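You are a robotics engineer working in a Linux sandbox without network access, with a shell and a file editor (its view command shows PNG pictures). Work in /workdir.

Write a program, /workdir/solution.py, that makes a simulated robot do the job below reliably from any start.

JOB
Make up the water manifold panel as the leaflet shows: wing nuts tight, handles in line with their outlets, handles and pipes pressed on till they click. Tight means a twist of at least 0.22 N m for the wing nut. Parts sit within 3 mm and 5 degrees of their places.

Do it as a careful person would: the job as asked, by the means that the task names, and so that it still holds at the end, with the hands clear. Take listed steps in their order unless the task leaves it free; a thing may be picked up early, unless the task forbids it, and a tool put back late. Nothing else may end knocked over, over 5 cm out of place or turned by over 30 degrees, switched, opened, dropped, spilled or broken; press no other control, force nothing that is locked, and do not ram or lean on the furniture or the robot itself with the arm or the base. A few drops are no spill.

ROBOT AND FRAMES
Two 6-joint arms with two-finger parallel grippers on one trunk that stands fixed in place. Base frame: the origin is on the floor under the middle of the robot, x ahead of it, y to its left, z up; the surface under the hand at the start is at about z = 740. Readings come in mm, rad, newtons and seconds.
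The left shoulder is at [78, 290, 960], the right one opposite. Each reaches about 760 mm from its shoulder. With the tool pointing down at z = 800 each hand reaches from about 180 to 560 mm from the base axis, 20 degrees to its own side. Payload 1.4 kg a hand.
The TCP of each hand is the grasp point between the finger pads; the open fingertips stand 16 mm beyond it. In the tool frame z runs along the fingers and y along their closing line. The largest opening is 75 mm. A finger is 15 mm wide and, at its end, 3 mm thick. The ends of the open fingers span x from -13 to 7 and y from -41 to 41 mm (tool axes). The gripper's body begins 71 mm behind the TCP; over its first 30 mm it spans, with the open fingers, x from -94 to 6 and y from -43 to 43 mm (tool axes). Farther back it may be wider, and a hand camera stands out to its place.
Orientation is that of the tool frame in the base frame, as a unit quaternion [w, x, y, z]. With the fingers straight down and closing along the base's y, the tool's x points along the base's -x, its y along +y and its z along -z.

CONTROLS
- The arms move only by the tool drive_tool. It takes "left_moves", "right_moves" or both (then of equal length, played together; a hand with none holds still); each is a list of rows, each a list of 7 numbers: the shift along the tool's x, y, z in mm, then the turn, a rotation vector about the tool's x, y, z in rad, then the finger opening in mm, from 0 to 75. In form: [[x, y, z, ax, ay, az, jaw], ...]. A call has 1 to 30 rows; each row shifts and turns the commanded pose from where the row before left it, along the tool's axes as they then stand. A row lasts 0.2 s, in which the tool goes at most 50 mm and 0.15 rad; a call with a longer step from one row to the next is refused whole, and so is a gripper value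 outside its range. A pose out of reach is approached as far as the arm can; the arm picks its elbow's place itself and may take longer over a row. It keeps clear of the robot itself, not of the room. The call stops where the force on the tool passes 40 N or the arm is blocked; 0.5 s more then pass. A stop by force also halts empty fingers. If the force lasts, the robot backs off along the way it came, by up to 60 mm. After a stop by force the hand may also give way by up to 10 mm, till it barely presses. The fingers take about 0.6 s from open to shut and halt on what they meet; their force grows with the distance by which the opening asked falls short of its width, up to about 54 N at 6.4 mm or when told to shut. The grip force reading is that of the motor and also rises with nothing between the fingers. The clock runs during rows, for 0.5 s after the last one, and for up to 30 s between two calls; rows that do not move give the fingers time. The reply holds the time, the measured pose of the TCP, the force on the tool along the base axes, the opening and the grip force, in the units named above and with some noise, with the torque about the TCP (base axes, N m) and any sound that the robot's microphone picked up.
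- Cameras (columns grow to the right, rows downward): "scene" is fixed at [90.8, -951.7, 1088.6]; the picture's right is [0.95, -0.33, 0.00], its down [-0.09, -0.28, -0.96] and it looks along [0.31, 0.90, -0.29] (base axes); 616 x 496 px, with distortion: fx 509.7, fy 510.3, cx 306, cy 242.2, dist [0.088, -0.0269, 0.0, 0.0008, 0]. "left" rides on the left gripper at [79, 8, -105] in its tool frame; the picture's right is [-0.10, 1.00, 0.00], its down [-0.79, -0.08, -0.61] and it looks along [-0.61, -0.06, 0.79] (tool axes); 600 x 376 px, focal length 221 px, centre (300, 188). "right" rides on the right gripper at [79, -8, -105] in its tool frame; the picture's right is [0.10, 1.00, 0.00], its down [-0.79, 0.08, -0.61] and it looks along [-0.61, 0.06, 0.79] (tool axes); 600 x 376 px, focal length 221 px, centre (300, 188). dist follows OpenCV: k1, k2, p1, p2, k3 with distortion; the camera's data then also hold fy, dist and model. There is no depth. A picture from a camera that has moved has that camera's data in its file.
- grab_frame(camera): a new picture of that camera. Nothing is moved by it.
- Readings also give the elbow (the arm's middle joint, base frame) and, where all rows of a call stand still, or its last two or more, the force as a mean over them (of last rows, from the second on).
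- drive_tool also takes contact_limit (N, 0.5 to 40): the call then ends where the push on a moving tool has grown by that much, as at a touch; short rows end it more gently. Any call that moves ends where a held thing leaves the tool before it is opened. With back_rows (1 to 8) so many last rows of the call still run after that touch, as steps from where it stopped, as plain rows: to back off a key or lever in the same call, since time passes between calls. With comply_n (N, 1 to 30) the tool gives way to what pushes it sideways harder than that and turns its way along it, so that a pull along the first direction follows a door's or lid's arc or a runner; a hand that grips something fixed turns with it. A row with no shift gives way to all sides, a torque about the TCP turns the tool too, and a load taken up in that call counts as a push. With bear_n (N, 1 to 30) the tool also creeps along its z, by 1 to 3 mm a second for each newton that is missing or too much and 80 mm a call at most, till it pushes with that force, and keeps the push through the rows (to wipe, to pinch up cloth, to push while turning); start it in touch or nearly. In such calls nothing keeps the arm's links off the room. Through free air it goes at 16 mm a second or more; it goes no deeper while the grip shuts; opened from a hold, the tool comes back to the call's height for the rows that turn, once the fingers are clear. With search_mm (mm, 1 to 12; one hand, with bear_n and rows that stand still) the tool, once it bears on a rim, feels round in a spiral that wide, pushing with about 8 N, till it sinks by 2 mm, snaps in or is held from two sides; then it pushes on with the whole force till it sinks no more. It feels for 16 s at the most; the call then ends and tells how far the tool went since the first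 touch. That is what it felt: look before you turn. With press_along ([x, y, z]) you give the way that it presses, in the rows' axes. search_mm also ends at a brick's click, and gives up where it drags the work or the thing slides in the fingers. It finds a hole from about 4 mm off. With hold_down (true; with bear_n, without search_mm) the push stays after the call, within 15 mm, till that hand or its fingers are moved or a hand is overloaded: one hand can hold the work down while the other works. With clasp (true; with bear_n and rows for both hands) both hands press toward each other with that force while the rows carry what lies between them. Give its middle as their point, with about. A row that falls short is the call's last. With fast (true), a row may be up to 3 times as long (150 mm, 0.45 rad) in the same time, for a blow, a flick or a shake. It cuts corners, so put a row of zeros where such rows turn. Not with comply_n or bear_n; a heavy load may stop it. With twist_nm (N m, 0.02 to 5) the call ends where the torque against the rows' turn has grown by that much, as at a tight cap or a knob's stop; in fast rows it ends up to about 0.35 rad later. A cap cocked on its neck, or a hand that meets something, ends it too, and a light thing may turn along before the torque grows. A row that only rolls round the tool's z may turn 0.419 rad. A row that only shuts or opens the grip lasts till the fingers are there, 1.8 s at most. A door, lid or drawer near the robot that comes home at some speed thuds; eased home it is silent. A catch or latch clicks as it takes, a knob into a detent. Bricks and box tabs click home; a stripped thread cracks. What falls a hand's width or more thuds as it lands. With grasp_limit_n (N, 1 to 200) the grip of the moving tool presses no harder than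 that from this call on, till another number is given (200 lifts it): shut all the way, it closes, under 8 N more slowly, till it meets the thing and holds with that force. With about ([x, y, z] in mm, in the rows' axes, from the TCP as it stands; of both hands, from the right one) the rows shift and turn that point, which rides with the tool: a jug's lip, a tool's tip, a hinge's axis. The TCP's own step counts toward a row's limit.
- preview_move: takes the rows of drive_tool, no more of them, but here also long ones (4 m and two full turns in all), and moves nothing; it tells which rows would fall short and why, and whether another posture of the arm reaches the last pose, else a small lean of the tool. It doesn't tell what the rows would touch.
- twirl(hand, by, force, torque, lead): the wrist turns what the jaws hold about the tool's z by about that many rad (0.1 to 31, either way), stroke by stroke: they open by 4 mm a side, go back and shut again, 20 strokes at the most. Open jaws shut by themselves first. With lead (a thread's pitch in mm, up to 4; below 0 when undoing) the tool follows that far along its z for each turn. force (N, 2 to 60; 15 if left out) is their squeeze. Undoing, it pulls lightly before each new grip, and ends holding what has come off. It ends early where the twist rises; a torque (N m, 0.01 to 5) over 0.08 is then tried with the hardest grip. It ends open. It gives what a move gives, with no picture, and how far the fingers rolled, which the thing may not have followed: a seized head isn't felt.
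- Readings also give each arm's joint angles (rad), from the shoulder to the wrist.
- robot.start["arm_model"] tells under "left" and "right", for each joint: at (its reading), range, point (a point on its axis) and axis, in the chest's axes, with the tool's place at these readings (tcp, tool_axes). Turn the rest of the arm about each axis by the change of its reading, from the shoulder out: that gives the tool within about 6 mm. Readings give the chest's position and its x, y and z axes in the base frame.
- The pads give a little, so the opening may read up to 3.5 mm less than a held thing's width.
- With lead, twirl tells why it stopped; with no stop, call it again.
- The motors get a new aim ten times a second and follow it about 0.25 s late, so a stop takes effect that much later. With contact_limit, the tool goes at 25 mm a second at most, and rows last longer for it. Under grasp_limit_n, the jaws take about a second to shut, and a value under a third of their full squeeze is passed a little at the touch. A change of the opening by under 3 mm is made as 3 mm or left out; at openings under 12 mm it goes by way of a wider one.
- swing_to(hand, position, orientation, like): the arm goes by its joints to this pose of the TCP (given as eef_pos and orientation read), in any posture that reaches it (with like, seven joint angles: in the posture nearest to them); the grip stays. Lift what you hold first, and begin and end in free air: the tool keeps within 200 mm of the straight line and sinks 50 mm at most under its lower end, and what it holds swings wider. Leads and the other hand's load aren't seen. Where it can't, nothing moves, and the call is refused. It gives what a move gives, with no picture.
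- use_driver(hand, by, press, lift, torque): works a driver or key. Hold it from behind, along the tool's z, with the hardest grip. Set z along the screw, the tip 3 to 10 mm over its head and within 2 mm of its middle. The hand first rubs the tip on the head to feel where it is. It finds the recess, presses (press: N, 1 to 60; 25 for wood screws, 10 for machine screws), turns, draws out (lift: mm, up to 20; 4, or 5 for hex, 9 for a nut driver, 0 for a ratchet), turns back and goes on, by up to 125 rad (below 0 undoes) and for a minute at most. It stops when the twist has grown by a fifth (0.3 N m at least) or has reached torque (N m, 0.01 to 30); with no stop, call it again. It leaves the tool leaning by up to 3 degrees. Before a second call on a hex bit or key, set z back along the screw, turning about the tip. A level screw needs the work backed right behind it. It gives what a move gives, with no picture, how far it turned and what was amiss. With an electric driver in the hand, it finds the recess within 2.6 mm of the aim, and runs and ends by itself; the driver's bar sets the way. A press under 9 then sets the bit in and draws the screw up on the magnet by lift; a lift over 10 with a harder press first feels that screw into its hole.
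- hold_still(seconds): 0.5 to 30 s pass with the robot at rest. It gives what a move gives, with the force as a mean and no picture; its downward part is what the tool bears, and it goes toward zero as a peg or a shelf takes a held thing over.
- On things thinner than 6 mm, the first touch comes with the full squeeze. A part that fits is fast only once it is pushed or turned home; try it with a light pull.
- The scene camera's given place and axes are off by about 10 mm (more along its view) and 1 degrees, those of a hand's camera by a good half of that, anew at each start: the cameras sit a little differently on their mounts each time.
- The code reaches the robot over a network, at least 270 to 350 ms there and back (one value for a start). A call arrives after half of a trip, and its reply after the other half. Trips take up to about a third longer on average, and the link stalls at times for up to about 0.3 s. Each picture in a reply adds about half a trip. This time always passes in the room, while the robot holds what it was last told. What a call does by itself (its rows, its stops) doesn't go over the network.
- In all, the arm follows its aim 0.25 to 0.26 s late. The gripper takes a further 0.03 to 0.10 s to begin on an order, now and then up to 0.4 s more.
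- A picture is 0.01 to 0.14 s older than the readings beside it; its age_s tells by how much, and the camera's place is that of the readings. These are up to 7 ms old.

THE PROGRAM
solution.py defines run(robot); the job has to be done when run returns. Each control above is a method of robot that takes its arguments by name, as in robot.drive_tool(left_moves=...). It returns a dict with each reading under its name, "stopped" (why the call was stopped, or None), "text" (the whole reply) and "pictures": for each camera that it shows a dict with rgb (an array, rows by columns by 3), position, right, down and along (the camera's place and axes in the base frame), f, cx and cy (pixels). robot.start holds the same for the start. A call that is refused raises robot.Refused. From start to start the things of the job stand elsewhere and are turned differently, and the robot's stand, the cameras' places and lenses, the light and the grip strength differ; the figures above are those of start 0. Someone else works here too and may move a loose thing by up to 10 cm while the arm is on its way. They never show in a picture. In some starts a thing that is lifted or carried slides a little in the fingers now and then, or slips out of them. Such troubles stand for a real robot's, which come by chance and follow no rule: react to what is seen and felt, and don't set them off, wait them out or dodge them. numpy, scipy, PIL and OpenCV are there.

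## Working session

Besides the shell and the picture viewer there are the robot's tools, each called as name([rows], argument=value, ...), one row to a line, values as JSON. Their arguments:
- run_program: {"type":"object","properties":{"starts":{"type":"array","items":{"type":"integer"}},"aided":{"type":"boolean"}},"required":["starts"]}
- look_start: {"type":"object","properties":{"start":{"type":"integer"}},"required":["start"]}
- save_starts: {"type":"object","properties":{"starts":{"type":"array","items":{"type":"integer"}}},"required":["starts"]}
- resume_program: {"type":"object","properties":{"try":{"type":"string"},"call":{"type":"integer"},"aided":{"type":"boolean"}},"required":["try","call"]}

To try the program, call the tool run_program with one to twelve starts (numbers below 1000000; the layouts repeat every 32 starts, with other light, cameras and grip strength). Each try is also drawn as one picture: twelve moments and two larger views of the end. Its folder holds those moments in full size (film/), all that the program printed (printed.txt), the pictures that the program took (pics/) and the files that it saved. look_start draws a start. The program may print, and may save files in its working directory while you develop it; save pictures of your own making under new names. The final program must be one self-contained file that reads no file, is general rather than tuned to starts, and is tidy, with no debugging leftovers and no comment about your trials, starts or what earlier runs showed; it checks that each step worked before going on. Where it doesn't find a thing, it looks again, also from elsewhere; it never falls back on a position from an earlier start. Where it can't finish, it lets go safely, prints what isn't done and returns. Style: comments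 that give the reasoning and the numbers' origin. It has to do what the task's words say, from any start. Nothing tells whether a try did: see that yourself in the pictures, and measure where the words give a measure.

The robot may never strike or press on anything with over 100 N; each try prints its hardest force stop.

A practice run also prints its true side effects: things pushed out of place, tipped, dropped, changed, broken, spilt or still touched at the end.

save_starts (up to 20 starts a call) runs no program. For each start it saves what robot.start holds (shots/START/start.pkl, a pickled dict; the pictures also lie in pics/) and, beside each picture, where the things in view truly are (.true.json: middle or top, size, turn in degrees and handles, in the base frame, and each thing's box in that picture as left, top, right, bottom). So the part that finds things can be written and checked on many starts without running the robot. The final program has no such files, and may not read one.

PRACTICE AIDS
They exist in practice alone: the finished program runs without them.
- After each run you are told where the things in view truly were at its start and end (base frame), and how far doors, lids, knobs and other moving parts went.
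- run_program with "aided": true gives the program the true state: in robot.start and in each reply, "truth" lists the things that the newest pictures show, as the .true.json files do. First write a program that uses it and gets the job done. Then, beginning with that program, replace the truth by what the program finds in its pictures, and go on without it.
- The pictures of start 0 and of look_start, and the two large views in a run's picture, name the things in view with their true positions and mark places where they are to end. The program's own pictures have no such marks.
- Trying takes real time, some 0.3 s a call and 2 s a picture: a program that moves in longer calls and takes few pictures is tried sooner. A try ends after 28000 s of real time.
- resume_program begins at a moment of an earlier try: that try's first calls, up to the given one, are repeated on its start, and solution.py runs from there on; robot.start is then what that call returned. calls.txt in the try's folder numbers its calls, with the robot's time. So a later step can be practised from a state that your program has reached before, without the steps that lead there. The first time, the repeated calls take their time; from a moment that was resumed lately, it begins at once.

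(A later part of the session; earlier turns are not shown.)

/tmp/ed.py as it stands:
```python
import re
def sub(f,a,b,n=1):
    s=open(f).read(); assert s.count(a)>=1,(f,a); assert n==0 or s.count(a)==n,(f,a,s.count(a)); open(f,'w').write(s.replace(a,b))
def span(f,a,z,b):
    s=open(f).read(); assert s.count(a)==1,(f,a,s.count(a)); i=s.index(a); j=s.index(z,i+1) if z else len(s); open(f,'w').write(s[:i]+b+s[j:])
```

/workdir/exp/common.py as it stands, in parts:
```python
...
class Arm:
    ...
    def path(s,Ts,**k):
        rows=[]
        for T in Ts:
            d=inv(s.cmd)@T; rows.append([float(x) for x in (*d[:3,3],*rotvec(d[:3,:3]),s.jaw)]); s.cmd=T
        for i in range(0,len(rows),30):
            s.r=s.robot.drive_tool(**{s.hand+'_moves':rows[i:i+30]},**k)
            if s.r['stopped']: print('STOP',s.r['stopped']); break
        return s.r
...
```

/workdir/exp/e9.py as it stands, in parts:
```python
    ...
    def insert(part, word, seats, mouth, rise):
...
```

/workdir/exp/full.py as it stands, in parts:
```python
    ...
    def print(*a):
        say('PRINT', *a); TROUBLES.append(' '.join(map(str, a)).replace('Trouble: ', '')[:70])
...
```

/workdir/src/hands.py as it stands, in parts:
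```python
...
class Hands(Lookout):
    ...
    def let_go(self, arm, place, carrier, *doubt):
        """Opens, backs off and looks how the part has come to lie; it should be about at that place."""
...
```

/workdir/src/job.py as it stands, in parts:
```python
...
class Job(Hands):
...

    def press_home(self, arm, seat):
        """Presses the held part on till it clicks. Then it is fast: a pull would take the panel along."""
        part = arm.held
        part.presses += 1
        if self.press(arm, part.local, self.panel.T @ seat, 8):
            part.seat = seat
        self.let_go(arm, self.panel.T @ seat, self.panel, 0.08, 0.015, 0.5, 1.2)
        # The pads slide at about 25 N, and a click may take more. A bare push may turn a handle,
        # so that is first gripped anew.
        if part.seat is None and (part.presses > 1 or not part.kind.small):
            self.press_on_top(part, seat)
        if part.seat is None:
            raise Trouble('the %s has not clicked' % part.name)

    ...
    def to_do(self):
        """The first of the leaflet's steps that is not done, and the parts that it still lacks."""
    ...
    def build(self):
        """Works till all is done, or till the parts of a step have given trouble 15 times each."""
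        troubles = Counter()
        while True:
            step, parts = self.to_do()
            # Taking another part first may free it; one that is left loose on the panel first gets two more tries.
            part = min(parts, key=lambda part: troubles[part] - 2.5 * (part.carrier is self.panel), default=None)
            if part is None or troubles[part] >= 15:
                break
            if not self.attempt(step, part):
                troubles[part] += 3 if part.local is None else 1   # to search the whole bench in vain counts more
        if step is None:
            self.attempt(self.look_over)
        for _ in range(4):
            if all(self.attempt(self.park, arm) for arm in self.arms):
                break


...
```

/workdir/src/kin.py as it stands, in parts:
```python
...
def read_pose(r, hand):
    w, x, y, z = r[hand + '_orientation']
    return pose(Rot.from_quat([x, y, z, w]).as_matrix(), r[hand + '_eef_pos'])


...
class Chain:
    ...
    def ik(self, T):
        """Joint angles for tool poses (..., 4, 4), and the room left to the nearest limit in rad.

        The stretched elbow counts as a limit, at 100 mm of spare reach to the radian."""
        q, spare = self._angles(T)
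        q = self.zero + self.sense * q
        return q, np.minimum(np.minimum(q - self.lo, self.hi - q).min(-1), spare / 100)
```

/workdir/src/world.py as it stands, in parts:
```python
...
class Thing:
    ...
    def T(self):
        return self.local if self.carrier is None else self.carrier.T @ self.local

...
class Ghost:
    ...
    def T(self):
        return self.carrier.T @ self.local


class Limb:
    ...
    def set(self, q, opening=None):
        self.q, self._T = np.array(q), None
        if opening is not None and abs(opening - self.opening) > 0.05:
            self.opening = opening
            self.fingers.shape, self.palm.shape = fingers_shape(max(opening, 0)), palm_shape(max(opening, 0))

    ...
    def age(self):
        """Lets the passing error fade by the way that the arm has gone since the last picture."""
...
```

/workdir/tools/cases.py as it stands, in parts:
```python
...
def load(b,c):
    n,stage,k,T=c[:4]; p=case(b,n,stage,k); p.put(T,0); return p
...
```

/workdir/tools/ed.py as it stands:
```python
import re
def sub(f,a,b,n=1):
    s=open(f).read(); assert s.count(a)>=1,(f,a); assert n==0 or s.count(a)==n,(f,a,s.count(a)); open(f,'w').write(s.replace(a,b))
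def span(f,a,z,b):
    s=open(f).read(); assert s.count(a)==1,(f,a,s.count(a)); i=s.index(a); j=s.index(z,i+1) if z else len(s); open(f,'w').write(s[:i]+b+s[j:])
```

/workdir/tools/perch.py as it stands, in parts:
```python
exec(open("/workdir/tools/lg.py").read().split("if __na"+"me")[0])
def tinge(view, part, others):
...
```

```bash
cd /workdir; grep -n "STEP\|PRINT\|MARK\|snap" runs/037_start87/trace.txt | cut -c1-170 | head -60; sed -n 1,110p runs/037_start87/trace.txt | cut -c1-190; cat runs/037_start87/printed.txt | tail
```

```text
1:[1342 2635s] STEP fit_handle red handle
66:[1432 2955s]     9 {} [603.6, -101.3, 810.7] F [-8.08, -0.85, 31.15] M [0.04, -0.26, -0.05] o 14.9  ['heard: snap']
67:[1432 2955s]  press [-3.7 -3.4 -9.1] t1.6 y-0.2 push 28 F [-8.08, -0.85, 31.15] snap
70:[1437 2974s] MARK 12
71:[1437 2974s] STEP fit_handle blue handle
97:[1474 3092s]     9 {} [476.4, -47.4, 821.8] F [-0.96, 0.14, 26.92] M [0.11, -0.25, 0.01] o 14.9  ['heard: snap']
98:[1474 3092s]  press [-0.9 -1.8 -5.3] t0.4 y-0.1 push 28 F [-0.96, 0.14, 26.92] snap
100:[1479 3105s] MARK 13
101:[1479 3105s] STEP fit_pipe red pipe
125:[1514 3197s]     10 {} [654.9, -148.1, 870.2] F [-4.72, -1.57, 21.64] M [0.09, 0.38, 0.06] o 14.9  ['heard: snap']
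126:[1514 3197s]  press [ 0.7 -0.1 -2.3] t0.1 y0.1 push 21 F [-4.72, -1.57, 21.64] snap
128:[1519 3209s] MARK 14
129:[1519 3209s] STEP fit_pipe red pipe
153:[1555 3292s]     11 {} [658.3, -96.9, 876.5] F [-2.31, -1.23, 12.78] M [-0.06, 0.17, 0.02] o 14.6  ['heard: snap']
154:[1555 3292s]  press [3.6 1.2 0.9] t0.7 y-0.0 push 14 F [-2.31, -1.23, 12.78] snap
156:[1560 3305s] MARK 15
157:[1560 3305s] STEP fit_pipe red pipe
181:[1596 3413s]     11 {} [652.1, -48.2, 882.0] F [1.5, 1.11, 15.48] M [-0.14, 0.29, -0.05] o 14.9  ['heard: snap']
182:[1596 3413s]  press [ 2.7 -0.4 -1.1] t0.6 y-0.2 push 14 F [1.5, 1.11, 15.48] snap
184:[1601 3424s] MARK 16
185:[1601 3424s] STEP fit_pipe blue pipe
207:[1637 3512s]     9 {} [437.2, -57.3, 888.9] F [-3.25, 3.35, 14.48] M [0.04, 0.23, -0.02] o 14.9  ['heard: snap']
208:[1637 3512s]  press [ 0.2 -0.8 -0.8] t0.1 y-0.0 push 14 F [-3.25, 3.35, 14.48] snap
210:[1642 3521s] MARK 17
211:[1642 3521s] STEP fit_pipe blue pipe
238:[1680 3622s]     9 {} [431.9, -108.8, 887.2] F [-3.67, 1.82, 22.51] M [-0.1, 0.0, -0.04] o 14.9  ['heard: snap']
239:[1680 3622s]  press [6.7 5.5 4. ] t3.0 y0.1 push 28 F [-3.67, 1.82, 22.51] snap
241:[1685 3635s] MARK 18
242:[1685 3636s] STEP fit_pipe blue pipe
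270:[1724 3723s]     10 {} [432.2, -154.4, 898.7] F [2.22, -3.1, 15.19] M [0.18, 0.03, -0.02] o 14.6  ['heard: snap']
271:[1724 3723s]  press [ 2.7 -4.8  0.5] t0.6 y-0.3 push 21 F [2.22, -3.1, 15.19] snap
273:[1729 3733s] MARK 19
274:[1729 3733s] STEP look_over
277:[1740 3752s] MARK 20
278:[1740 3752s] STEP park 
279:[1740 3752s] STEP park 
280:[1742 3756s] PRINT calls 1742 secs 3756 cpu 100 MB 442
[1342 2635s] STEP fit_handle red handle
[1346 2642s]  look 0 r pan 0.81 redhan 0.52 true-est [0.4 0.7 0.3] yaw -1 tilt 0
[1350 2646s]  look 1 r pan 0.77 redhan 0.63 true-est [0.4 0.7 0.3] yaw -1 tilt 0
[1350 2650s]  search red handle [610. -90. 822.] -> [612. -91. 820.] tilt 82 0.18
[1350 2653s] ROUTE red handle [610. -91. 822.] tilt 1 cost 5.8 right w 16.0 d 7 lean [41. 40.] goal 0 [610. -91. 811.] 3s
[1354 2661s]  look 2 r pan 0.72 redhan 0.37 redhan 0.54 true-est [ 1.9 -0.4 -0.3] yaw -1 tilt 0
[1355 2662s]  settle r [-1.2  0.4 -0.6 -0.1  0.3 -0.2] lead [-2. -1.  2. -7. -3. -4.]
[1357 2664s]  look 3 r pan 0.71 redhan 0.31 redhan 0.64 winnut 0.41 true-est [ 3.7  1.1 -0.5] yaw -1 tilt 0
[1358 2666s]  settle r [-2.   0.6 -0.   0.2  0.5  0.3] lead [-0.  3. -2. -8.  8. -1.]
[1359 2667s]  settle r [ 0.   0.1 -0.4 -0.1 -0.   0.1] lead [-0. -0. -1.  2.  0.  3.]
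[1360 2671s]  grip [ 0.   0.1 -0.4 -0.1 -0.   0.1] 14.9
[1363 2677s]  look 4 r pan 0.60 redhan 0.31 redhan 0.44 winnut 0.42 redhan 0.61 true-est [ 4.4  0.3 -0.8] yaw 0 tilt 1
[1367 2682s]  look 5 r pan 0.65 redhan 0.25 redhan 0.40 redhan 0.71 [ 2.2  1.2 40. ] t1.3 y0.0 true-est [ 3.4 -0.5 -1. ] yaw 1 tilt 1
[1368 2685s]  settle r [-0.3  0.3  1.3 -0.  -0.2  0. ] lead [-1.  5. -4.  2. -1.  0.]
[1370 2687s]  look 6 r pan 0.75 redhan 0.29 winnut 0.39 redhan 0.44 [-0.  -0.5 23.4] t0.1 y0.1 true-est [ 3.5  0.2 -1.4] yaw 1 tilt 2
[1371 2691s]  settle r [-1.1 -0.7 -0.7 -0.1  0.2 -0. ] lead [ 0.  3. -6.  0.  0. -0.]
[1372 2694s]  settle r [-0.5  0.1 -1.8 -0.1  0.1  0.2] lead [-1. -1. -4.  4.  0.  3.]
[1373 2696s]  settle r [-0.9  0.2 -0.6 -0.1  0.2  0.2] lead [-1.  0. -1. -2.  1.  3.]
[1375 2698s]  look 7 r pan 0.75 redhan 0.32 winnut 0.31 redhan 0.56 [-0.8 -0.2 15.4] t0.3 y0.2 true-est [ 3.2 -0.2 -0.3] yaw 1 tilt 3
[1376 2703s]  down [-1.5 -1.1 10.4] t0.2 y0.0 push 0 F [4.9, 2.5, 5.7] 
[1377 2709s]  down [-1.4 -1.2  9.7] t0.3 y0.1 push 0 F [-8.3, -3.4, 4.5] 
[1378 2715s]  down [-1.2 -1.1 10.2] t0.4 y0.0 push 3 F [-7.0, -2.5, 6.7] 
[1379 2721s]  down [-0.7 -1.3 10.1] t0.5 y-0.1 push 6 F [-1.7, -0.3, 10.5] 
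[1381 2729s]  down [ 1.7  1.1 18. ] t0.3 y0.2 push 0 F [-5.8, -1.7, -1.4] 
[1383 2732s]  look 8 r pan 0.80 redhan 0.32 winnut 0.28 redhan 0.40 [ 1.5  1.2 18. ] t0.2 y-0.0 true-est [ 3.  -0.5 -1. ] yaw 1 tilt 3
[1384 2735s]  settle r [ 0.9 -0.4  0.3 -0.1  0.1  0. ] lead [ 1. -4. 10. -7. -0.  2.]
[1385 2740s]  down [-0.2 -0.  11.3] t0.2 y0.1 push 0 F [-3.4, -0.9, 5.1] 
[1386 2746s]  down [ 0.2 -1.2 11.1] t0.4 y-0.0 push 0 F [-11.8, -3.8, 3.5] 
[1387 2752s]  down [ 0.1 -0.4 11.4] t0.4 y0.0 push 3 F [-9.9, -4.6, 5.3] 
[1388 2759s]  down [ 0.2 -0.8 11.5] t0.4 y-0.0 push 6 F [-8.0, -3.3, 7.3] 
[1390 2767s]  down [-1.6 -1.4 13.1] t0.5 y-0.1 push 0 F [5.5, 3.4, -0.9] 
[1392 2769s]  look 9 r pan 0.77 redhan 0.37 redhan 0.45 winnut 0.39 redhan 0.49 [-2.5 -1.1 12.5] t0.6 y0.0 true-est [ 2.8 -0.3 -0.5] yaw 1 tilt 4
[1393 2775s]  settle r [-1.3 -1.  -2.7 -0.4  0.3 -0. ] lead [-0. -2. -3. -2. -4.  2.]
[1394 2779s]  settle r [ 2.   0.4  2.8  0.  -0.4 -0. ] lead [-0. -0.  9. -2. -2.  1.]
[1395 2782s]  settle r [-0.9 -0.4 -1.6 -0.3  0.3  0. ] lead [-1. -3.  2. -6. -2.  1.]
[1396 2785s]  settle r [-0.9 -0.8 -0.8 -0.2 -0.1  0.2] lead [  0.   4. -11.   7.  -1.   5.]
[1397 2790s]  down [ 2.5 -0.7 11.3] t0.8 y0.1 push 0 F [-0.1, 0.7, 2.9] 
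[1398 2796s]  down [ 3.  -1.1 11.5] t0.5 y-0.0 push 3 F [-8.4, -3.2, 2.2] 
[1399 2802s]  down [ 3.  -0.9 11.7] t0.7 y-0.2 push 6 F [2.9, 2.4, 7.0] 
[1401 2809s]  down [ 0.5  0.1 16.7] t0.3 y0.1 push 0 F [5.4, 2.7, -0.6] 
[1403 2811s]  look 10 r pan 0.76 redhan 0.31 winnut 0.32 redhan 0.49 [ 0.6 -1.5 15.6] t2.6 y0.0 true-est [4.2 0.2 0.4] yaw 1 tilt 3
[1404 2814s]  settle r [ 0.7 -0.3  0.1  0.  -0.3  0. ] lead [ 1.  2. -4.  7. -1.  2.]
[1405 2819s]  down [-0.4 -0.3  9.5] t0.4 y0.1 push 0 F [-2.6, -0.5, 2.8] 
[1406 2825s]  down [-0.4 -0.3  8.8] t0.3 y0.2 push 0 F [3.1, 2.0, 5.2] 
[1407 2832s]  down [ 0.  -0.5  9.4] t0.3 y0.2 push 3 F [2.6, 1.4, 6.3] 
[1408 2838s]  down [ 0.3 -0.9  9.4] t0.4 y0.2 push 6 F [-6.1, -1.8, 8.9] 
[1410 2844s]  down [-2.  -1.2 13.7] t0.5 y0.2 push 0 F [4.1, 2.6, -0.3] 
[1412 2847s]  look 11 r pan 0.75 redhan 0.30 redhan 0.44 winnut 0.38 redhan 0.56 [-2.5 -0.7 13.4] t0.8 y0.3 true-est [2.9 0.3 0.6] yaw 1 tilt 7
[1413 2850s]  settle r [ 1.9  0.8  2.7  0.  -0.5  0.2] lead [-1.  1.  6.  3. -1.  4.]
[1414 2852s]  settle r [ 1.8  0.9  1.9  0.  -0.4  0.1] lead [-1. -2.  8.  0. -1.  2.]
[1415 2854s]  settle r [-1.6 -0.9 -3.3 -0.4  0.3 -0.1] lead [-1. -3. -5. -1. -5.  1.]
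[1416 2857s]  settle r [ 2.7  1.4  2.6  0.  -0.6  0.2] lead [-1. -2. 10.  3. -2.  4.]
[1417 2861s]  down [ 1.5  1.4 13.5] t0.5 y0.2 push 0 F [-8.1, -4.0, 0.6] 
[1418 2864s]  down [-0.9  0.2  9.9] t0.1 y0.2 push 0 F [-6.6, -3.3, -0.8] 
[1419 2869s]  down [-0.5 -0.5  8.9] t0.4 y0.1 push 0 F [1.2, 0.8, 3.8] 
[1420 2875s]  down [-2.3 -0.6  6.5] t0.3 y0.2 push 3 F [-6.7, -3.1, 1.5] 
[1423 2881s]  look 12 r pan 0.76 redhan 0.33 redhan 0.45 winnut 0.31 redhan 0.39 [-2.5 -0.1  7.2] t0.4 y0.3 true-est [ 4.  -0.3  0.8] yaw 1 tilt 7
[1424 2888s]  press [-1.6 -1.   3.7] t0.5 y0.2 push 0 F [-5.1, -1.47, 6.14] 
[1425 2895s]  press [-1.3 -0.8  3.8] t0.6 y0.2 push 7 F [-4.83, -1.16, 11.54] 
[1426 2902s]  press [-0.5 -0.9  4.1] t0.5 y0.2 push 14 F [-2.86, 0.35, 18.32] 
[1427 2910s]  press [-2.6 -2.1  1.8] t1.0 y0.1 push 21 F [-5.98, -0.98, 23.61] 
[1428 2919s]  press [-3.1 -2.3  0.3] t1.2 y0.1 push 21 F [-6.86, -1.71, 24.91] 
[1429 2928s]  press [-3.5 -2.6 -2.7] t1.4 y-0.0 push 21 F [-7.28, -1.13, 25.3] 
[1430 2936s]  press [-3.8 -2.9 -5.4] t1.5 y0.0 push 21 F [-5.82, 0.05, 26.37] 
[1431 2946s]  press [-3.8 -3.1 -5.8] t1.5 y0.0 push 21 F [-6.0, -0.16, 27.36] 
[1432 2955s]     9 {} [603.6, -101.3, 810.7] F [-8.08, -0.85, 31.15] M [0.04, -0.26, -0.05] o 14.9  ['heard: snap']
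[1432 2955s]  press [-3.7 -3.4 -9.1] t1.6 y-0.2 push 28 F [-8.08, -0.85, 31.15] snap
[1433 2965s]     10 {} [611.0, -98.7, 827.0] F [1.2, 2.2, 10.2] M [-0.09, 0.01, -0.06] o 14.9  ['heard: pop']
[1437 2974s]  look 13 r pan 0.78 redhan 0.34 redhan 0.54 bluhan 0.38 true-est [ 0.4 -0.2  0.3] yaw 1 tilt 0
[1437 2974s] MARK 12
[1437 2974s] STEP fit_handle blue handle
[1437 2975s] ROUTE blue handle [375.  19. 762.] tilt 1 cost 2.1 right w 16.0 d 10 lean [20. 20.] goal 0 [476. -41. 811.] 1s
[1441 2980s]  look 14 r pan 0.87 bluhan 0.93 true-est [-0.8 -1.6  0.6] yaw -89 tilt 0
[1442 2983s]  settle r [-1.3 -1.5  0.3 -0.2  0.1  0.1] lead [-0.  4. -5. -4. -1.  2.]
[1444 2985s]  look 15 r pan 0.85 colman 0.34 bluhan 0.83 true-est [-0.7 -1.8  0.7] yaw -89 tilt 0
[1445 2987s]  settle r [-0.4 -2.   0.1 -0.3  0.2  0. ] lead [ 2.  1. -0. -8. -1.  3.]
[1446 2989s]  settle r [-1.  -2.  -0.7 -0.2  0.1  0.1] lead [ 1.  2. -7. -1. -1.  4.]
[1447 2991s]  settle r [ 0.2 -0.   0.5 -0.1 -0.   0.1] lead [-0.  1.  2. -3. -1.  2.]
[1448 2992s]  grip [ 0.2 -0.   0.5 -0.1 -0.   0.1] 14.9
[1451 2997s]  look 16 r pan 0.85 clabar 0.44 bluhan 0.76 true-est [ 0.4 -1.4  0.3] yaw -88 tilt 0
[1455 3006s]  look 17 r pan 0.74 redhan 0.38 redhan 0.43 bluhan 0.82 [-0.2  4.7 39.5] t0.8 y1.4 true-est [-0.6 -0.8  0.6] yaw 2 tilt 1
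[1456 3009s]  settle r [-0.8 -0.5  0.   0.   0.1 -0. ] lead [ 0.  2. -3. -0.  1. -0.]
[1458 3012s]  look 18 r pan 0.76 bluhan 0.36 bluhan 0.78 [-0.9 -0.7 22.1] t0.1 y-0.1 true-est [-0.9 -0.5  0.9] yaw 0 tilt 2
[1459 3016s]  settle r [ 1.2  0.4  0.3  0.2 -0.2  0. ] lead [ 1. -1.  2.  3.  2.  1.]
[1460 3018s]  settle r [-1.2 -1.1 -1.6 -0.2  0.3 -0.1] lead [ 0. -1. -3. -2. -1. -2.]
[1461 3020s]  settle r [ 0.7  0.1 -0.2 -0.1 -0.1 -0.1] lead [-0. -3.  6. -3. -3. -2.]
[1463 3024s]  look 19 r pan 0.76 redhan 0.40 bluhan 0.71 [ 1.2 -0.5 16.5] t0.1 y-0.2 true-est [-1.  -0.7  0.5] yaw 1 tilt 2
[1464 3031s]  down [-0.4 -0.1 10.6] t0.2 y-0.1 push 0 F [-7.9, -4.7, 0.2] 
[1465 3037s]  down [0.8 0.1 5.9] t0.2 y-0.2 push 0 F [4.2, 3.1, 0.4] 
[1467 3042s]  look 20 r pan 0.77 redhan 0.42 bluhan 0.35 bluhan 0.43 bluhan 0.61 [0.8 0.5 5. ] t0.3 y-0.0 true-est [-0.7 -0.7  1. ] yaw 1 tilt 2
[1468 3049s]  press [ 1.   0.5 -0.2] t0.6 y0.1 push 0 F [5.3, 3.66, 4.82] 
[1469 3056s]  press [ 0.8  0.5 -0.7] t0.6 y0.1 push 0 F [-4.31, -2.47, 4.34] 
[1470 3064s]  press [ 1.   0.6 -0.5] t0.1 y0.2 push 7 F [-5.96, -3.72, 8.22] 
[1471 3072s]  press [ 1.8 -0.4 -0.8] t0.3 y-0.1 push 14 F [-4.16, -2.3, 14.21] 
[1472 3079s]  press [ 0.6  0.2 -1.7] t0.1 y0.1 push 21 F [-0.9, -0.87, 22.75] 
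[1473 3085s]  press [ 0.8 -0.  -2. ] t0.2 y0.1 push 21 F [-2.96, -1.5, 23.81] 
[1474 3092s]     9 {} [476.4, -47.4, 821.8] F [-0.96, 0.14, 26.92] M [0.11, -0.25, 0.01] o 14.9  ['heard: snap']
[1474 3092s]  press [-0.9 -1.8 -5.3] t0.4 y-0.1 push 28 F [-0.96, 0.14, 26.92] snap
[1479 3105s]  look 21 r pan 0.82 bluhan 0.70 true-est [-0.  -0.6 -0.3] yaw 2 tilt 0
[1479 3105s] MARK 13
[1479 3105s] STEP fit_pipe red pipe
[1479 3106s] ROUTE red pipe [ 554. -437.  799.] tilt 1 cost 7.5 right w 16 d 0 lean [50. 50.] goal 0 [ 653. -140.  809.] 1s
[1483 3112s]  look 22 r redpip 0.91 true-est [ 1.9  1.6 -0.1] yaw 0 tilt 0
[1484 3113s]  settle r [-0.7  0.5  0.5  0.1  0.  -0.2] lead [-1.  3. -1. -4. -2. -4.]
[1486 3114s]  look 23 r redpip 0.99 true-est [ 1.6  1.9 -0.1] yaw 0 tilt 0
[1487 3116s]  settle r [-0.7 -0.5  1.5 -0.1 -0.1 -0.2] lead [ 0.  5. -3. -0. -4. -1.]
[1488 3117s]  settle r [-1.   0.3 -0.3 -0.1  0.1 -0.1] lead [-1.  1. -2. -2. -3. -1.]
[1489 3118s]  grip [-1.   0.3 -0.3 -0.1  0.1 -0.1] 14.9
[1492 3123s]  look 24 r redpip 0.90 true-est [ 2.3  2.5 -1.3] yaw 0 tilt 1
[1496 3131s]  look 25 r redhan 0.44 redpip 0.90 [ 3.2  0.5 46.5] t0.5 y0.3 true-est [-1.4 -0.7  0.4] yaw 59 tilt 2
-1 troubles: 
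```

```bash
cd /workdir; cat src/arm.py; grep -o "heard: [a-z, ]*" runs/0[23]*/trace.txt | cut -d: -f2- | sort | uniq -c; grep -n "heard: .*pop" runs/0[23]*/trace.txt | cut -c1-200
```

```text
# ---------------------------------------------------------------- moving

class Trouble(Exception):
    """A step did not work; the message says how."""


class Slipped(Trouble):
    """What the hand held is gone."""


def tool(azimuth, lean, roll=0):
    """The fingers lean from straight down toward the azimuth, and the hand is rolled about them."""
    return spin(UP, azimuth) @ spin([0, -1, 0], lean) @ spin(UP, roll) @ DOWN


def poses(R, p):
    T = np.zeros(np.broadcast_shapes(R.shape[:-2], np.shape(p)[:-1]) + (4, 4))
    T[..., :3, :3], T[..., :3, 3], T[..., 3, 3] = R, p, 1
    return T


def moved(T, shift):
    return poses(T[..., :3, :3], T[..., :3, 3] + shift)


def backed(T, way):
    return moved(T, -way * T[..., :3, 2])


def apart(A, B):
    """The distance and the angle between two poses."""
    return np.linalg.norm(A[:3, 3] - B[:3, 3]), np.linalg.norm(rotvec(A[:3, :3].T @ B[:3, :3]))


def blend(A, B, shares):
    v = rotvec(A[:3, :3].T @ B[:3, :3])
    return [pose(A[:3, :3] @ rot(v * t), A[:3, 3] + (B[:3, 3] - A[:3, 3]) * t) for t in shares]


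def between(A, B, step, turn):
    """Poses from A to B; the last steps shrink, since a joint that stops from speed overshoots by chance."""
    distance, angle = apart(A, B)
    rows, steps = max(distance / step, angle / turn), [min(1.5 / step, 1)]
    while sum(steps) < rows:
        steps.append(min(steps[-1] * 1.7, 1))
    return blend(A, B, np.cumsum(steps[::-1]) / sum(steps))


class Arm(Limb):
    """Poses given to it are true ones; its aim is the pose last commanded, in the readings' terms."""
    # By how much the aim may lead each joint before it turns, in rad, by the readings. The elbow's
    # sign is opposite so that, in a tremor, it takes back most of what the shoulder moves the hand.
    FRICTION = np.array([3.5, 9, -10, 12, 12, 14]) / 1000
    SOFT = np.array([3, 2.8, 2.2, 55, 47, 45]) / 1000   # rad by which each joint lags for a N m, likewise
    TREMOR = np.array([3, -2.8, 2.5, -2.1, 1.7, -1.4, 1.1, -0.9, 0])
    CLEAR = 10   # mm that a travelling hand keeps beyond its margins, as it trails and cuts corners

    def __init__(self, world, robot, hand):
        super().__init__(world, robot.start, hand)
        self.robot, self.side = robot, 1 if hand == 'left' else -1
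        self.aim, self.jaw = read_pose(robot.start, hand), 75.0
        self.other, self.reply, self.sounds = None, robot.start, ''
        self.hold(None)
        self.rest = np.array([-1.05, -0.2, 1.9, 1.35, np.pi / 2, 0])   # hand down, out at its own side

    @property
    def read(self):
        return self.chain.fk(self.q)

    @property
    def lead(self):
        return self.chain.ik(self.aim)[0] - self.q

    @property
    def column(self):
        return self.chain.point[0], self.T[:3, 3]

    @property
    def parked(self):
        return self.chain.point[0], self.chain.fk(self.rest)[:3, 3]

    @property
    def force(self):
        return np.linalg.norm(self.reply.get(self.hand + '_mean force', self.reply[self.hand + '_force']))

    def hold(self, part):
        self.held, self.trim = part, 0
        self.bear(0)

    def bear(self, push):
        """From now on the tool is to push straight down with so many N: that counts as a load below zero."""
        self.load, self._T = (self.held.kind.mass if self.held else 0) - push / 9.81, None

    def sag(self, q):
        """By how much the aim must lead each joint to bear the load."""
        p, axes, T = self._joints(q)
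        point = carry(T @ self.held.local, self.held.shape.middle[None]) if self.held else T[:3, 3]
        return self.trim + self.SOFT * (np.cross(point - p, 9.81e-3 * self.load * UP) * axes).sum(1)

    def _note(self, reply):
        self.sounds += str(reply.get('heard', ''))
        for arm in self, self.other:
            arm.reply = reply
            arm.set(arm.chain.ik(read_pose(reply, arm.hand))[0], reply[arm.hand + '_opening'])
        return reply['stopped']

    def _call(self, rows, **how):
        moves = {self.hand + '_moves': [[*map(float, row), self.jaw] for row in rows]}
        return self._note(self.robot.drive_tool(**moves, **how))

    def take_aim(self):
        """Names the aim outright, where the tool stands: rows only add to it, and a stop leaves it unknown."""
        aim = self.chain.fk(self.q + self.sag(self.q))
        with suppress(self.robot.Refused):
            orientation = np.roll(Rot.from_matrix(aim[:3, :3]).as_quat(), 1).tolist()
            self._note(self.robot.swing_to(hand=self.hand, position=aim[:3, 3].tolist(), orientation=orientation,
                                           like=self.reply[self.hand + '_joint angles']))
            self.aim = aim

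    def drive(self, aims, rest=0, **how):
        """Runs through these aims and rests; returns why it was stopped, if it was."""
        rows, reached = [], [self.aim]
        for a, b in zip([self.aim, *aims], aims):   # a row may go 50 mm and 0.15 rad
            for aim in blend(a, b, np.linspace(0, 1, int(max(np.divide(apart(a, b), (49, 0.149)))) + 2)[1:]):
                step = inv(reached[-1]) @ aim   # the robot takes a row to 0.1 mm; the next one makes up the rest
                rows.append(np.r_[step[:3, 3].round(1), rotvec(step[:3, :3]).round(4)])
                reached.append(reached[-1] @ nudge(np.roll(rows[-1], 3)))
        rows += [np.zeros(6)] * rest
        for first in range(0, len(rows), 30):
            stopped = self._call(rows[first:first + 30], **how)
            self.aim = reached[:first + 31][-1]
            if stopped:   # the arm falls back to where it was stopped, and about there lies its new aim
                self._call(np.zeros((2, 6)))
                self.aim = self.read
            if self.held is not None and self.jaw == 0 and self.opening < 0.6 * self.held.width - 2:
                raise Slipped('the %s slipped out of the fingers' % self.held.name)
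            if stopped:
                return stopped

    def grip(self, opening):
        self.jaw = float(np.clip(opening, 0, 75))
        self.drive([], 2)

    def line(self, T, step=10, rest=1, **how):
        """Goes straight to a pose, keeping the lead that the aim has over the soft joints."""
        return self.drive(between(self.aim, self.chain.fk(self.reading(T) + self.lead), step, 0.1), rest, **how)

    def follow(self, way, **how):
        """Moves along a curve from where it stands; the aim leads each joint by its friction, to keep to it."""
        q = np.array([self.q] + [self.reading(T) for T in way])
        leads = 0.8 * abs(self.FRICTION) * np.tanh(np.gradient(q, axis=0) / 0.004)
        leads[0] *= 0.5
        return self.drive(self.chain.fk(q + leads), 1, **how)

    def relax(self):
        """Takes the aim back to where the tool is, so that it no longer pushes."""
        T = self.T
        self.bear(0)
        q = self.reading(T)
        if abs((self.q + self.lead - q) / self.FRICTION).max() > 1:
            self.drive(between(self.aim, self.chain.fk(q), 12, 0.1), 1)

    def settle(self, T, shake=3):
        """Goes to a pose exactly: a dying tremor of the aim leaves each joint in the middle of its friction."""
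        q = self.reading(T)
        goal = self.chain.fk(q + self.sag(q))
        way = between(self.aim, goal, 6, 0.09) + [goal] * 4
        tremor = np.r_[np.zeros(max(len(way) - len(self.TREMOR), 0)), self.TREMOR.clip(-shake, shake)]
        q = self.chain.ik(np.array(way + [goal] * (len(tremor) - len(way))))[0]
        stopped = self.drive(self.chain.fk(q + np.outer(tremor, self.FRICTION)))
        if stopped:
            raise Trouble('the %s arm was %s' % (self.hand, stopped))

    def line_up(self, T, shake=2.5):
        """Settles in free air till the joints happen to stop right, and learns how a heavy load drags on them."""
        for _ in range(4):
            self.settle(T, shake)
            self.trim += 0.6 * (self.reading(T) - self.q) * (self.load > 0)
            if np.less(apart(self.T, T), (1.3, 0.017)).all():
                break

    def headroom(self, T, relief):
        """How far the forearm and the wrist's motor, 58 mm across, stay beyond 12 mm over all that is there."""
        F = [self._base() @ F for F in self.chain.frames(self.chain.ik(inv(self._base()) @ T)[0])[2:4]]
        (elbow, joint, motor), (pitch, swing) = self.chain.point[2:5], self.chain.axis[3:5]
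        outward = swing * np.sign(swing @ (motor - joint))
        forearm = carry(F[0], joint + np.outer([-0.1, 0, 0.1, 0.2, 0.35], elbow - joint))
        corners = np.array([(a, b, c) for a in (0, 32) for b in (-15, 15) for c in (-15, 15)])
        motor = carry(F[1], motor + corners @ [outward, pitch, np.cross(pitch, swing)])
        return np.minimum((forearm[..., 2] - relief.top(forearm, -2)).min(1) - 50,
                          (motor[..., 2] - relief.top(motor, -1)).min(1) - 27)

    def reaches(self, T, relief):
        """The room to the joints' limits at these poses; below 0 also where the arm comes too low,
        or where the fingers' roots, which the robot reckons as wide open, come near its stand."""
        room = self.room(T)
        roots = carry(inv(self._base()) @ T, np.array([(x, y, -62) for x in (-92, 6) for y in (-68, 68)]))
        room[(roots[..., ::2] < np.add(relief.STAND, 5)).all(2).any(1)] = -1
        near = np.nonzero(room > 0)[0]
        room[near[self.headroom(T[near], relief) < 0]] = -1
        return room

    def clearance(self, T, relief):
        """How far the arm and what it holds stay beyond their margins at each of these poses."""
        clear = (relief.gap(carry(T.astype('f4'), skin(max(self.opening, self.jaw))), 1) - SKIN_MARGIN).min(1)
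        if self.held is not None:
            clear = np.minimum(clear, relief.gap(carry(T @ self.held.local, self.held.shape.points), 1).min(1) - 2)
        return np.minimum(clear, self.headroom(T, relief) + 5)

    def way_out(self, q, relief, rise):
        """Joint angles along the way by which the hand gets from q into free air.

        It goes straight back, or up with a load, and then up by as much of the rise as it can."""
        T, legs = self.true(q), []
        for along, length, worth in (-T[:3, 2] if self.held is None else UP, 80, -0.02), (UP, rise + 1, 1):
            way = np.arange(0, length, 3)
            T = moved(T, np.outer(way, along))
            clear, room = self.clearance(T, relief), self.room(T)
            able = np.cumprod((clear > min(clear[0], 3) - 1.5) & (room > min(room[0], 0.03) - 0.01))
            last = np.where(able, clear.clip(None, self.CLEAR) + worth * way, -np.inf).argmax()
            legs.append(T[len(legs):last + 1])
            T = T[last]
        return self.chain.ik(inv(self._base()) @ np.vstack(legs))[0] - self._bend(q)

    def ways_to(self, q, relief):
        """Ways to q in three legs, the shortest first: out, across by the joints with the shoulder raised, and in.

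        Near the stand, raising the shoulder swings the hand more outward than up; then the hand has to rise first."""
        t = np.linspace(0, 1, 121)[:, None]
        for rise in 0, 45, 110:
            out, into = self.way_out(self.q, relief, rise), self.way_out(q, relief, rise)[::-1]
            for lift, early in [(0, 0)] + [(lift, early) for lift in (0.06, 0.15, 0.3, 0.5) for early in (0, 0.15)]:
                along = np.clip((t - early) / (1 - 2 * early), 0, 1)
                across = out[-1] + (into[0] - out[-1]) * along
                across[:, 1] -= lift * np.sin(np.pi * np.minimum(np.minimum(t, 1 - t) * 2, 0.5))[:, 0]
                T = self._base() @ self.chain.fk(across + self._bend(self.q) * (1 - along) + self._bend(q) * along)
                yield lift + rise / 100, (out, across, into), T

    def way_to(self, q, relief):
        """The joint angles along a free way to q and the share of full speed at each, or None."""
        ways = []
        for detour, legs, T in self.ways_to(q, relief):
            clear = self.clearance(T, relief)
            ends, gone = clear[[0, -1]], np.linalg.norm(T[:, None, :3, 3] - T[[0, -1], :3, 3], axis=2)
            if (clear > (np.minimum(ends, 3) - 1.5 + gone / 20).min(1).clip(None, 4)).all():
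                spare = (clear - (ends - 1.5 + gone / 3).min(1).clip(None, self.CLEAR)).min()
                ways.append((spare - detour, legs, clear))
                if spare >= 0:
                    break
        if ways:
            _, (out, across, into), clear = max(ways, key=lambda way: way[0])
            pace = np.r_[[0.25] * len(out), np.interp(clear, [3, self.CLEAR + 2], [0.3, 1]), [0.25] * len(into)]
            return np.vstack([out, across, into]), pace

    def go(self, T, relief, rest=3):
        """Takes the hand through free air to a pose."""
        self.take_aim()
        q = self.reading(T)
        plan = self.way_to(q, relief)
        if plan is None:
            raise Trouble('no free way for the %s arm' % self.hand)
        way, pace = plan
        A = self.chain.fk(way)
        turns = np.arccos(np.clip((np.einsum('nij,nij->n', A[1:, :3, :3], A[:-1, :3, :3]) - 1) / 2, -1, 1))
        steps = np.r_[0, np.maximum(np.linalg.norm(np.diff(A[:, :3, 3], axis=0), axis=1) / 36, turns / 0.13)] + 1e-6
        gone = np.cumsum(steps)   # in rows at full speed; the pace takes about three rows to change
        rows = np.cumsum(steps / (pace + 0.45 * abs(gone - gone[:, None])).min(1))
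        way += self.lead + np.outer(gone / gone[-1], self.sag(q) - self.lead)
        at = np.linspace(0, rows[-1], int(rows[-1]) + 2)[1:]
        stopped = self.drive(self.chain.fk(np.array([np.interp(at, rows, joint) for joint in way.T]).T), rest)
        # Friction alone reads up to about 15 N; more than that, with the aim well ahead, is a touch.
        if self.force > 17 and abs((self.lead - self.sag(q)) / self.FRICTION).max() > 2.5:
            self.relax()
            stopped = 'it touched something'
        if stopped or apart(self.T, T)[0] > 25:
            raise Trouble('the %s arm fell short: %s' % (self.hand, stopped))

    def picture(self):
        """A picture at rest. It goes with fresh readings, as its own given place strays from them by up to 3 mm."""
        self.drive([], 1)
        reply = self.robot.grab_frame(camera=self.hand)
        self.sounds += str(reply.get('heard', ''))
        self.age()
        return View(self, reply['pictures'][self.hand])
      1 heard: pop
    593 heard: snap
      1 heard: thud, thud
runs/037_start87/trace.txt:68:[1433 2965s]     10 {} [611.0, -98.7, 827.0] F [1.2, 2.2, 10.2] M [-0.09, 0.01, -0.06] o 14.9  ['heard: pop']
```

```bash
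cd /workdir; cat > tools/after.py <<'EOF'
import pickle,glob,sys,numpy as np
np.set_printoptions(suppress=True,precision=1,linewidth=220)
for d in sorted(glob.glob('runs/03[3-7]*')):
    try: L=pickle.load(open(d+'/log.pkl','rb'))
    except Exception: continue
    C=L['calls']
    for i,(n,name,k,o) in enumerate(C):
        if 'snap' in str(o.get('heard')) and i+2<len(C):
            h='left' if 'left_moves' in k else 'right'
            if h+'_moves' not in k: continue
            F=lambda o:o.get(h+'_mean force',o[h+'_force'])
            if F(o)[2]<8: continue
            n1,n2=C[i+1][3],C[i+2][3]
            print(d[5:],n,'Fz %.0f'%F(o)[2],'open %.0f'%o[h+'_opening'],'rise',np.array(n1[h+'_eef_pos'])-o[h+'_eef_pos'],'F1',np.array(F(n1)),n1.get('heard') or '','then',np.array(n2[h+'_eef_pos'])-n1[h+'_eef_pos'],np.array(F(n2)),n2.get('heard') or '')
EOF
python3 tools/after.py > /tmp/after.txt; wc -l /tmp/after.txt; sort -k4 -n -r /tmp/after.txt | head -45
```

```text
279 /tmp/after.txt
035_start13 1320 Fz 36 open 0 rise [ 3.7  4.2 19.6] F1 [-8.1 -3.4  3.8]  then [-3.4  2.3 19.1] [-1.1  0.3 -2.2] 
034_start1 1140 Fz 32 open 15 rise [ 6.6  1.2 14.2] F1 [-5.9 -0.9  6.2]  then [-0.9  0.3 -4.6] [-6.5 -1.   1.6] 
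037_start87 1432 Fz 31 open 15 rise [ 7.4  2.6 16.3] F1 [ 1.2  2.2 10.2] pop then [-0.1  0.7  2.6] [-1.  -0.6  0.5] 
033_start10 1208 Fz 31 open 0 rise [ 3.4  3.5 13.2] F1 [-7.8 -5.7  5.5]  then [-2.3  0.2 19.8] [-3.4 -1.7 -3.3] 
036_start64 1342 Fz 30 open 15 rise [ 6.2  2.5 13.1] F1 [-5.6 -2.9  7.7]  then [0.  0.3 1.4] [0.1 0.2 0.5] 
035_start26 1050 Fz 30 open 14 rise [5.4 3.5 8.5] F1 [-5.4 -2.7 14.4]  then [-1.7 -2.7 -4.9] [-1.3 -0.6  4.5] 
034_start11 1277 Fz 30 open 0 rise [ 5.2 -0.9 16.1] F1 [-1.5  2.1  9.3]  then [ 2.  -0.5 24.7] [-8.6 -3.5 -2.1] 
036_start56 1086 Fz 28 open 15 rise [1.6 1.7 5.7] F1 [ 0.5 -0.3  2.9]  then [-0.8 -0.3 -0.7] [-6.4 -0.3  0.7] 
035_start17 1081 Fz 28 open 15 rise [-1.9 -0.2  3.7] F1 [7.9 0.7 4.3]  then [-0.5 -0.9 -0.8] [2.6 0.6 1.1] 
033_start7 882 Fz 28 open 15 rise [2.5 0.6 5.9] F1 [-0.3  0.2  4.1]  then [-0.2 -0.1  0.1] [-0.8 -0.3  2. ] 
033_start35 854 Fz 28 open 15 rise [0.  0.3 4.1] F1 [-6.8 -1.3 -0.9]  then [-1.1 -0.5 -0.4] [1.9 0.3 0.2] 
033_start31 773 Fz 28 open 15 rise [ 1.3 -0.1  6. ] F1 [ 5.7 -1.9  3.5]  then [0.1 0.1 0.3] [0.9 0.2 0. ] 
033_start10 845 Fz 28 open 15 rise [2.4 1.7 6.3] F1 [7.2 2.9 5.9]  then [-1.6 -0.6 -1.2] [-5.6 -2.1  0.8] 
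037_start87 1474 Fz 27 open 15 rise [4.3 2.5 8.6] F1 [-8.3 -4.7  2.7]  then [-3.2 -1.2 -3.2] [-2.8 -1.4  0.9] 
036_start87 1563 Fz 27 open 15 rise [1.7 2.3 6.5] F1 [-2.  -1.2  2.8]  then [-1.5 -1.4 -1.4] [1.8 1.2 1.1] 
036_start64 1025 Fz 27 open 15 rise [4.7 2.2 8.9] F1 [-4.7 -1.3  7. ]  then [-0.1  1.   1.5] [-2.6 -1.2 -0. ] 
036_start57 957 Fz 27 open 15 rise [5.1 1.7 9.6] F1 [-8.2 -5.2  3.5]  then [0.3 0.5 1.2] [-2.3 -0.9  0.2] 
036_start57 1330 Fz 27 open 15 rise [ 2.8 -3.7  6.9] F1 [0.6 0.3 6.6]  then [-1.7  0.9 -2.7] [-0.   0.4  2.8] 
036_start48 967 Fz 27 open 15 rise [-1.3  0.5  2.7] F1 [-2.4 -1.2  1.9]  then [-0.4  0.6  0.4] [-1.4 -0.5  2. ] 
036_start47 1353 Fz 27 open 0 rise [ 4.9  4.6 17.7] F1 [-11.2  -3.4   2.4]  then [-4.6  1.2 17.7] [ 0.6 -0.2 -3.5] 
035_start27 1302 Fz 27 open 15 rise [2.3 1.1 4.7] F1 [-7.5 -3.  -1.1]  then [-1.1 -0.3 -0.4] [-2.  -0.7 -0.2] 
035_start27 1262 Fz 27 open 15 rise [ 3.6 -2.5  8.6] F1 [ 0.  -3.3  5.8]  then [-1.9  2.4 -2.8] [ 0.7 -1.7  2.4] 
035_start22 1469 Fz 27 open 15 rise [ 4.4 -2.3 11. ] F1 [-3.  -1.   3.7]  then [-0.8  0.3 -0.5] [ 1.1 -4.6  0.6] 
035_start22 1349 Fz 27 open 15 rise [ 7.6  2.8 15.3] F1 [-7.8 -4.1  4.7]  then [-0.3 -0.3 -2.6] [-4.  -2.   1.6] 
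035_start21 910 Fz 27 open 15 rise [ 0.4 -2.3  5.4] F1 [-5.8  6.4  3.5]  then [ 0.  -0.1 -1.5] [-7.1  6.7  1.1] 
035_start21 749 Fz 27 open 15 rise [3.  0.8 7.1] F1 [-3.1 -0.7  3.3]  then [ 0.2 -0.2  0.7] [1.1 0.8 1. ] 
035_start20 1191 Fz 27 open 15 rise [ 5.4  2.1 14.1] F1 [-10.4  -4.2   6.4]  then [-1.7 -0.4 -4.4] [-2.7 -0.7  3. ] 
035_start17 875 Fz 27 open 15 rise [3.2 0.5 6.2] F1 [3.4 0.4 6.8]  then [-1.2 -0.7 -1.3] [-2.5  0.   2.3] 
035_start17 1043 Fz 27 open 15 rise [1.1 0.9 3.3] F1 [ 7.  -0.3  4.5]  then [-1.4 -0.5 -1. ] [-0.6 -0.2  1.2] 
035_start13 1174 Fz 27 open 14 rise [0.2 0.6 4.8] F1 [ 0.3 -0.8  1.3]  then [-0.7  0.6  0. ] [-6.9 -1.8  0.2] 
034_start9 1134 Fz 27 open 15 rise [1.9 1.8 4.9] F1 [4.8 1.6 9.2]  then [-3.2 -1.6 -3.1] [-3.6 -2.   2.2] 
033_start10 1063 Fz 27 open 15 rise [-1.3  0.9  4.9] F1 [-6.8 -4.9 -0.3]  then [-1.4 -0.8 -0.5] [ 1.2 -0.   0. ] 
036_start87 1082 Fz 26 open 15 rise [ 6.6  1.5 12.9] F1 [-1.3 -0.8  5.9]  then [0.5 0.4 1.2] [-3.5 -0.9 -0.7] 
036_start57 1444 Fz 26 open 0 rise [ 3.4 -0.4  7.1] F1 [-0.2  2.2  9.9]  then [ 0.3  0.2 25.1] [ 0.6  0.3 -3. ] 
036_start57 1184 Fz 26 open 15 rise [ 6.5  1.3 12.8] F1 [-9.  -2.7  3.1]  then [0.2 0.1 1.1] [-1.6 -0.5 -0.3] 
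036_start57 1138 Fz 26 open 15 rise [2.8 1.9 4.9] F1 [-4.7 -2.3  1.7]  then [0.  0.1 0.5] [-0.3 -0.   0.4] 
036_start48 1187 Fz 26 open 15 rise [ 2.3 -1.2  7. ] F1 [ 0.8 -4.5  9.5]  then [-0.9 -0.8  0.8] [-1.3  3.2 -0.5] 
036_start48 1055 Fz 26 open 15 rise [1.3 3.1 6.2] F1 [-4.2 -1.6  0.8]  then [-3.   0.1 -0.4] [-1.4 -0.4  2. ] 
035_start26 895 Fz 26 open 15 rise [ 4.5  2.7 10.6] F1 [4.6 3.6 8.5]  then [-3.  -2.5 -4.2] [1.9 2.  2.9] 
035_start25 949 Fz 26 open 15 rise [ 4.8  2.3 11.2] F1 [-11.  -4.   5.]  then [0.  0.4 1.3] [-1.4 -0.5  0.4] 
035_start22 1392 Fz 26 open 15 rise [ 1.  -3.3  6.2] F1 [3.6 1.2 5.8]  then [-0.6  1.1 -0.4] [-0.3  0.3 -0.6] 
035_start22 1253 Fz 26 open 15 rise [ 4.1  2.8 11.9] F1 [-11.4   0.7  -1.4]  then [-3.3  4.2  5.8] [-4.4 -0.1  0.3] 
035_start22 1194 Fz 26 open 15 rise [2.7 0.9 4.7] F1 [-3.5 -2.   3.5]  then [-3.  -1.4 -1.9] [1.1 0.4 0.9] 
035_start20 1236 Fz 26 open 15 rise [ 5.6  2.2 16.1] F1 [-1.3  0.  10.1]  then [-1.8 -0.6 -5.2] [-1.1 -0.3  3.5] 
034_start9 975 Fz 26 open 15 rise [3.5 1.  7.9] F1 [4.7 2.6 6.8]  then [-2.7 -0.9 -2.7] [-5.  -2.2  1.5] 
```

```bash
cd /workdir; python3 - <<'EOF'
import sys; sys.path.insert(0,'/workdir/tools')
from ed import sub, span
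sub('src/arm.py', '''        self.other, self.reply, self.sounds = None, robot.start, ''
''', '''        self.other, self.reply = None, robot.start
        self.sounds, self.pops = '', []   # what was heard lately, and where the hand was at each pop
''')
sub('src/arm.py', '''    def _note(self, reply):
        self.sounds += str(reply.get('heard', ''))
        for arm in self, self.other:
            arm.reply = reply
            arm.set(arm.chain.ik(read_pose(reply, arm.hand))[0], reply[arm.hand + '_opening'])
        return reply['stopped']
''', '''    def _hear(self, reply):
        heard = str(reply.get('heard', ''))
        self.sounds += heard
        self.pops += [self.T[:3, 3]] * ('pop' in heard)

    def _note(self, reply):
        self._hear(reply)
        for arm in self, self.other:
            arm.reply = reply
            arm.set(arm.chain.ik(read_pose(reply, arm.hand))[0], reply[arm.hand + '_opening'])
        return reply['stopped']
''')
sub('src/arm.py', '''        self.sounds += str(reply.get('heard', ''))
        self.age()
''', '''        self._hear(reply)
        self.age()
''')
sub('src/job.py', '''    def press_home(self, arm, seat):
''', '''    def popped(self):
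        """The push fits that were heard to come off again, each the nearest to the hand; they lose their seats."""
        parts = []
        for arm in self.arms:
            while arm.pops:
                point = arm.pops.pop()
                fitted = [part for part in self.push_fits if part.seat is not None]
                for part in sorted(fitted, key=lambda part: np.linalg.norm(part.middle - point))[:1]:
                    part.seat = None
                    parts.append(part)
        return parts

    def press_home(self, arm, seat):
''')
sub('src/job.py', '''        self.let_go(arm, self.panel.T @ seat, self.panel, 0.08, 0.015, 0.5, 1.2)
''', '''        self.let_go(arm, self.panel.T @ seat, self.panel, 0.08, 0.015, 0.5, 1.2)
        self.popped()   # as the soft wrist springs back, the fingers may lever it off
''')
sub('src/job.py', '''            step, parts = self.to_do()
''', '''            troubles.update(self.popped())
            step, parts = self.to_do()
''')
EOF
sed -n '/def popped/,/def press_on_top/p' src/job.py; python3 - <<'EOF'
import pickle
L=pickle.load(open('/workdir/runs/037_start87/log.pkl','rb'))
for n,name,k,o in L['calls']:
    if n in (1432,1433,1434): print(n,name,{a:b for a,b in o.items() if a!='truth' and not a.startswith('left')})
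EOF
```

```text
    def popped(self):
        """The push fits that were heard to come off again, each the nearest to the hand; they lose their seats."""
        parts = []
        for arm in self.arms:
            while arm.pops:
                point = arm.pops.pop()
                fitted = [part for part in self.push_fits if part.seat is not None]
                for part in sorted(fitted, key=lambda part: np.linalg.norm(part.middle - point))[:1]:
                    part.seat = None
                    parts.append(part)
        return parts

    def press_home(self, arm, seat):
        """Presses the held part on till it clicks. Then it is fast: a pull would take the panel along."""
        part = arm.held
        part.presses += 1
        if self.press(arm, part.local, self.panel.T @ seat, 8):
            part.seat = seat
        self.let_go(arm, self.panel.T @ seat, self.panel, 0.08, 0.015, 0.5, 1.2)
        self.popped()   # as the soft wrist springs back, the fingers may lever it off
        # The pads slide at about 25 N, and a click may take more. A bare push may turn a handle,
        # so that is first gripped anew.
        if part.seat is None and (part.presses > 1 or not part.kind.small):
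            self.press_on_top(part, seat)
        if part.seat is None:
            raise Trouble('the %s has not clicked' % part.name)

    def press_on_top(self, part, seat):
1432 drive_tool {'stopped': None, 'time': 3100.2, 'right_eef_pos': [603.6, -101.3, 810.7], 'right_orientation': [0.306, -0.014, 0.952, 0.013], 'right_force': [-7.7, -1.3, 31.1], 'right_mean force': [-8.08, -0.85, 31.15], 'right_ft_torque': [0.04, -0.26, -0.05], 'right_opening': 14.9, 'right_grasp_force': 51.7, 'right_joint angles': [0.382, 0.97, 0.0, 1.148, 0.426, 1.756, 0.295], 'right_elbow': [281.1, -211.0, 1109.0], "right joints allow a turn about the tool's z of": [1.745, -2.443], 'chest position': [-0.6, -0.0, 960.0], 'chest axes': [[1.0, 0.0, 0.0008], [0.0, 1.0, -0.0001], [-0.0008, 0.0001, 1.0]], 'heard': 'snap'}
1433 drive_tool {'stopped': None, 'time': 3103.1, 'right_eef_pos': [611.0, -98.7, 827.0], 'right_orientation': [0.326, -0.012, 0.945, 0.019], 'right_force': [1.2, 2.2, 10.2], 'right_ft_torque': [-0.09, 0.01, -0.06], 'right_opening': 14.9, 'right_grasp_force': 52.4, 'right_joint angles': [0.382, 0.946, 0.0, 1.145, 0.408, 1.761, 0.295], 'right_elbow': [277.0, -213.0, 1114.1], "right joints allow a turn about the tool's z of": [1.745, -2.443], 'chest position': [-0.2, -0.1, 960.0], 'chest axes': [[1.0, 0.0, 0.0004], [0.0, 1.0, 0.0], [-0.0004, 0.0, 1.0]], 'heard': 'pop'}
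1434 drive_tool {'stopped': None, 'time': 3105.6, 'right_eef_pos': [610.9, -98.0, 829.6], 'right_orientation': [0.327, -0.012, 0.945, 0.019], 'right_force': [0.4, 0.7, 0.6], 'right_mean force': [-1.0, -0.57, 0.54], 'right_ft_torque': [0.0, 0.01, -0.03], 'right_opening': 31.9, 'right_grasp_force': 0.0, 'right_joint angles': [0.384, 0.944, 0.0, 1.141, 0.412, 1.761, 0.295], 'right_elbow': [277.1, -212.0, 1114.9], "right joints allow a turn about the tool's z of": [1.745, -2.443], 'chest position': [-0.0, -0.2, 959.9], 'chest axes': [[1.0, 0.0, 0.0], [0.0, 1.0, 0.0], [0.0, 0.0, 1.0]]}
```

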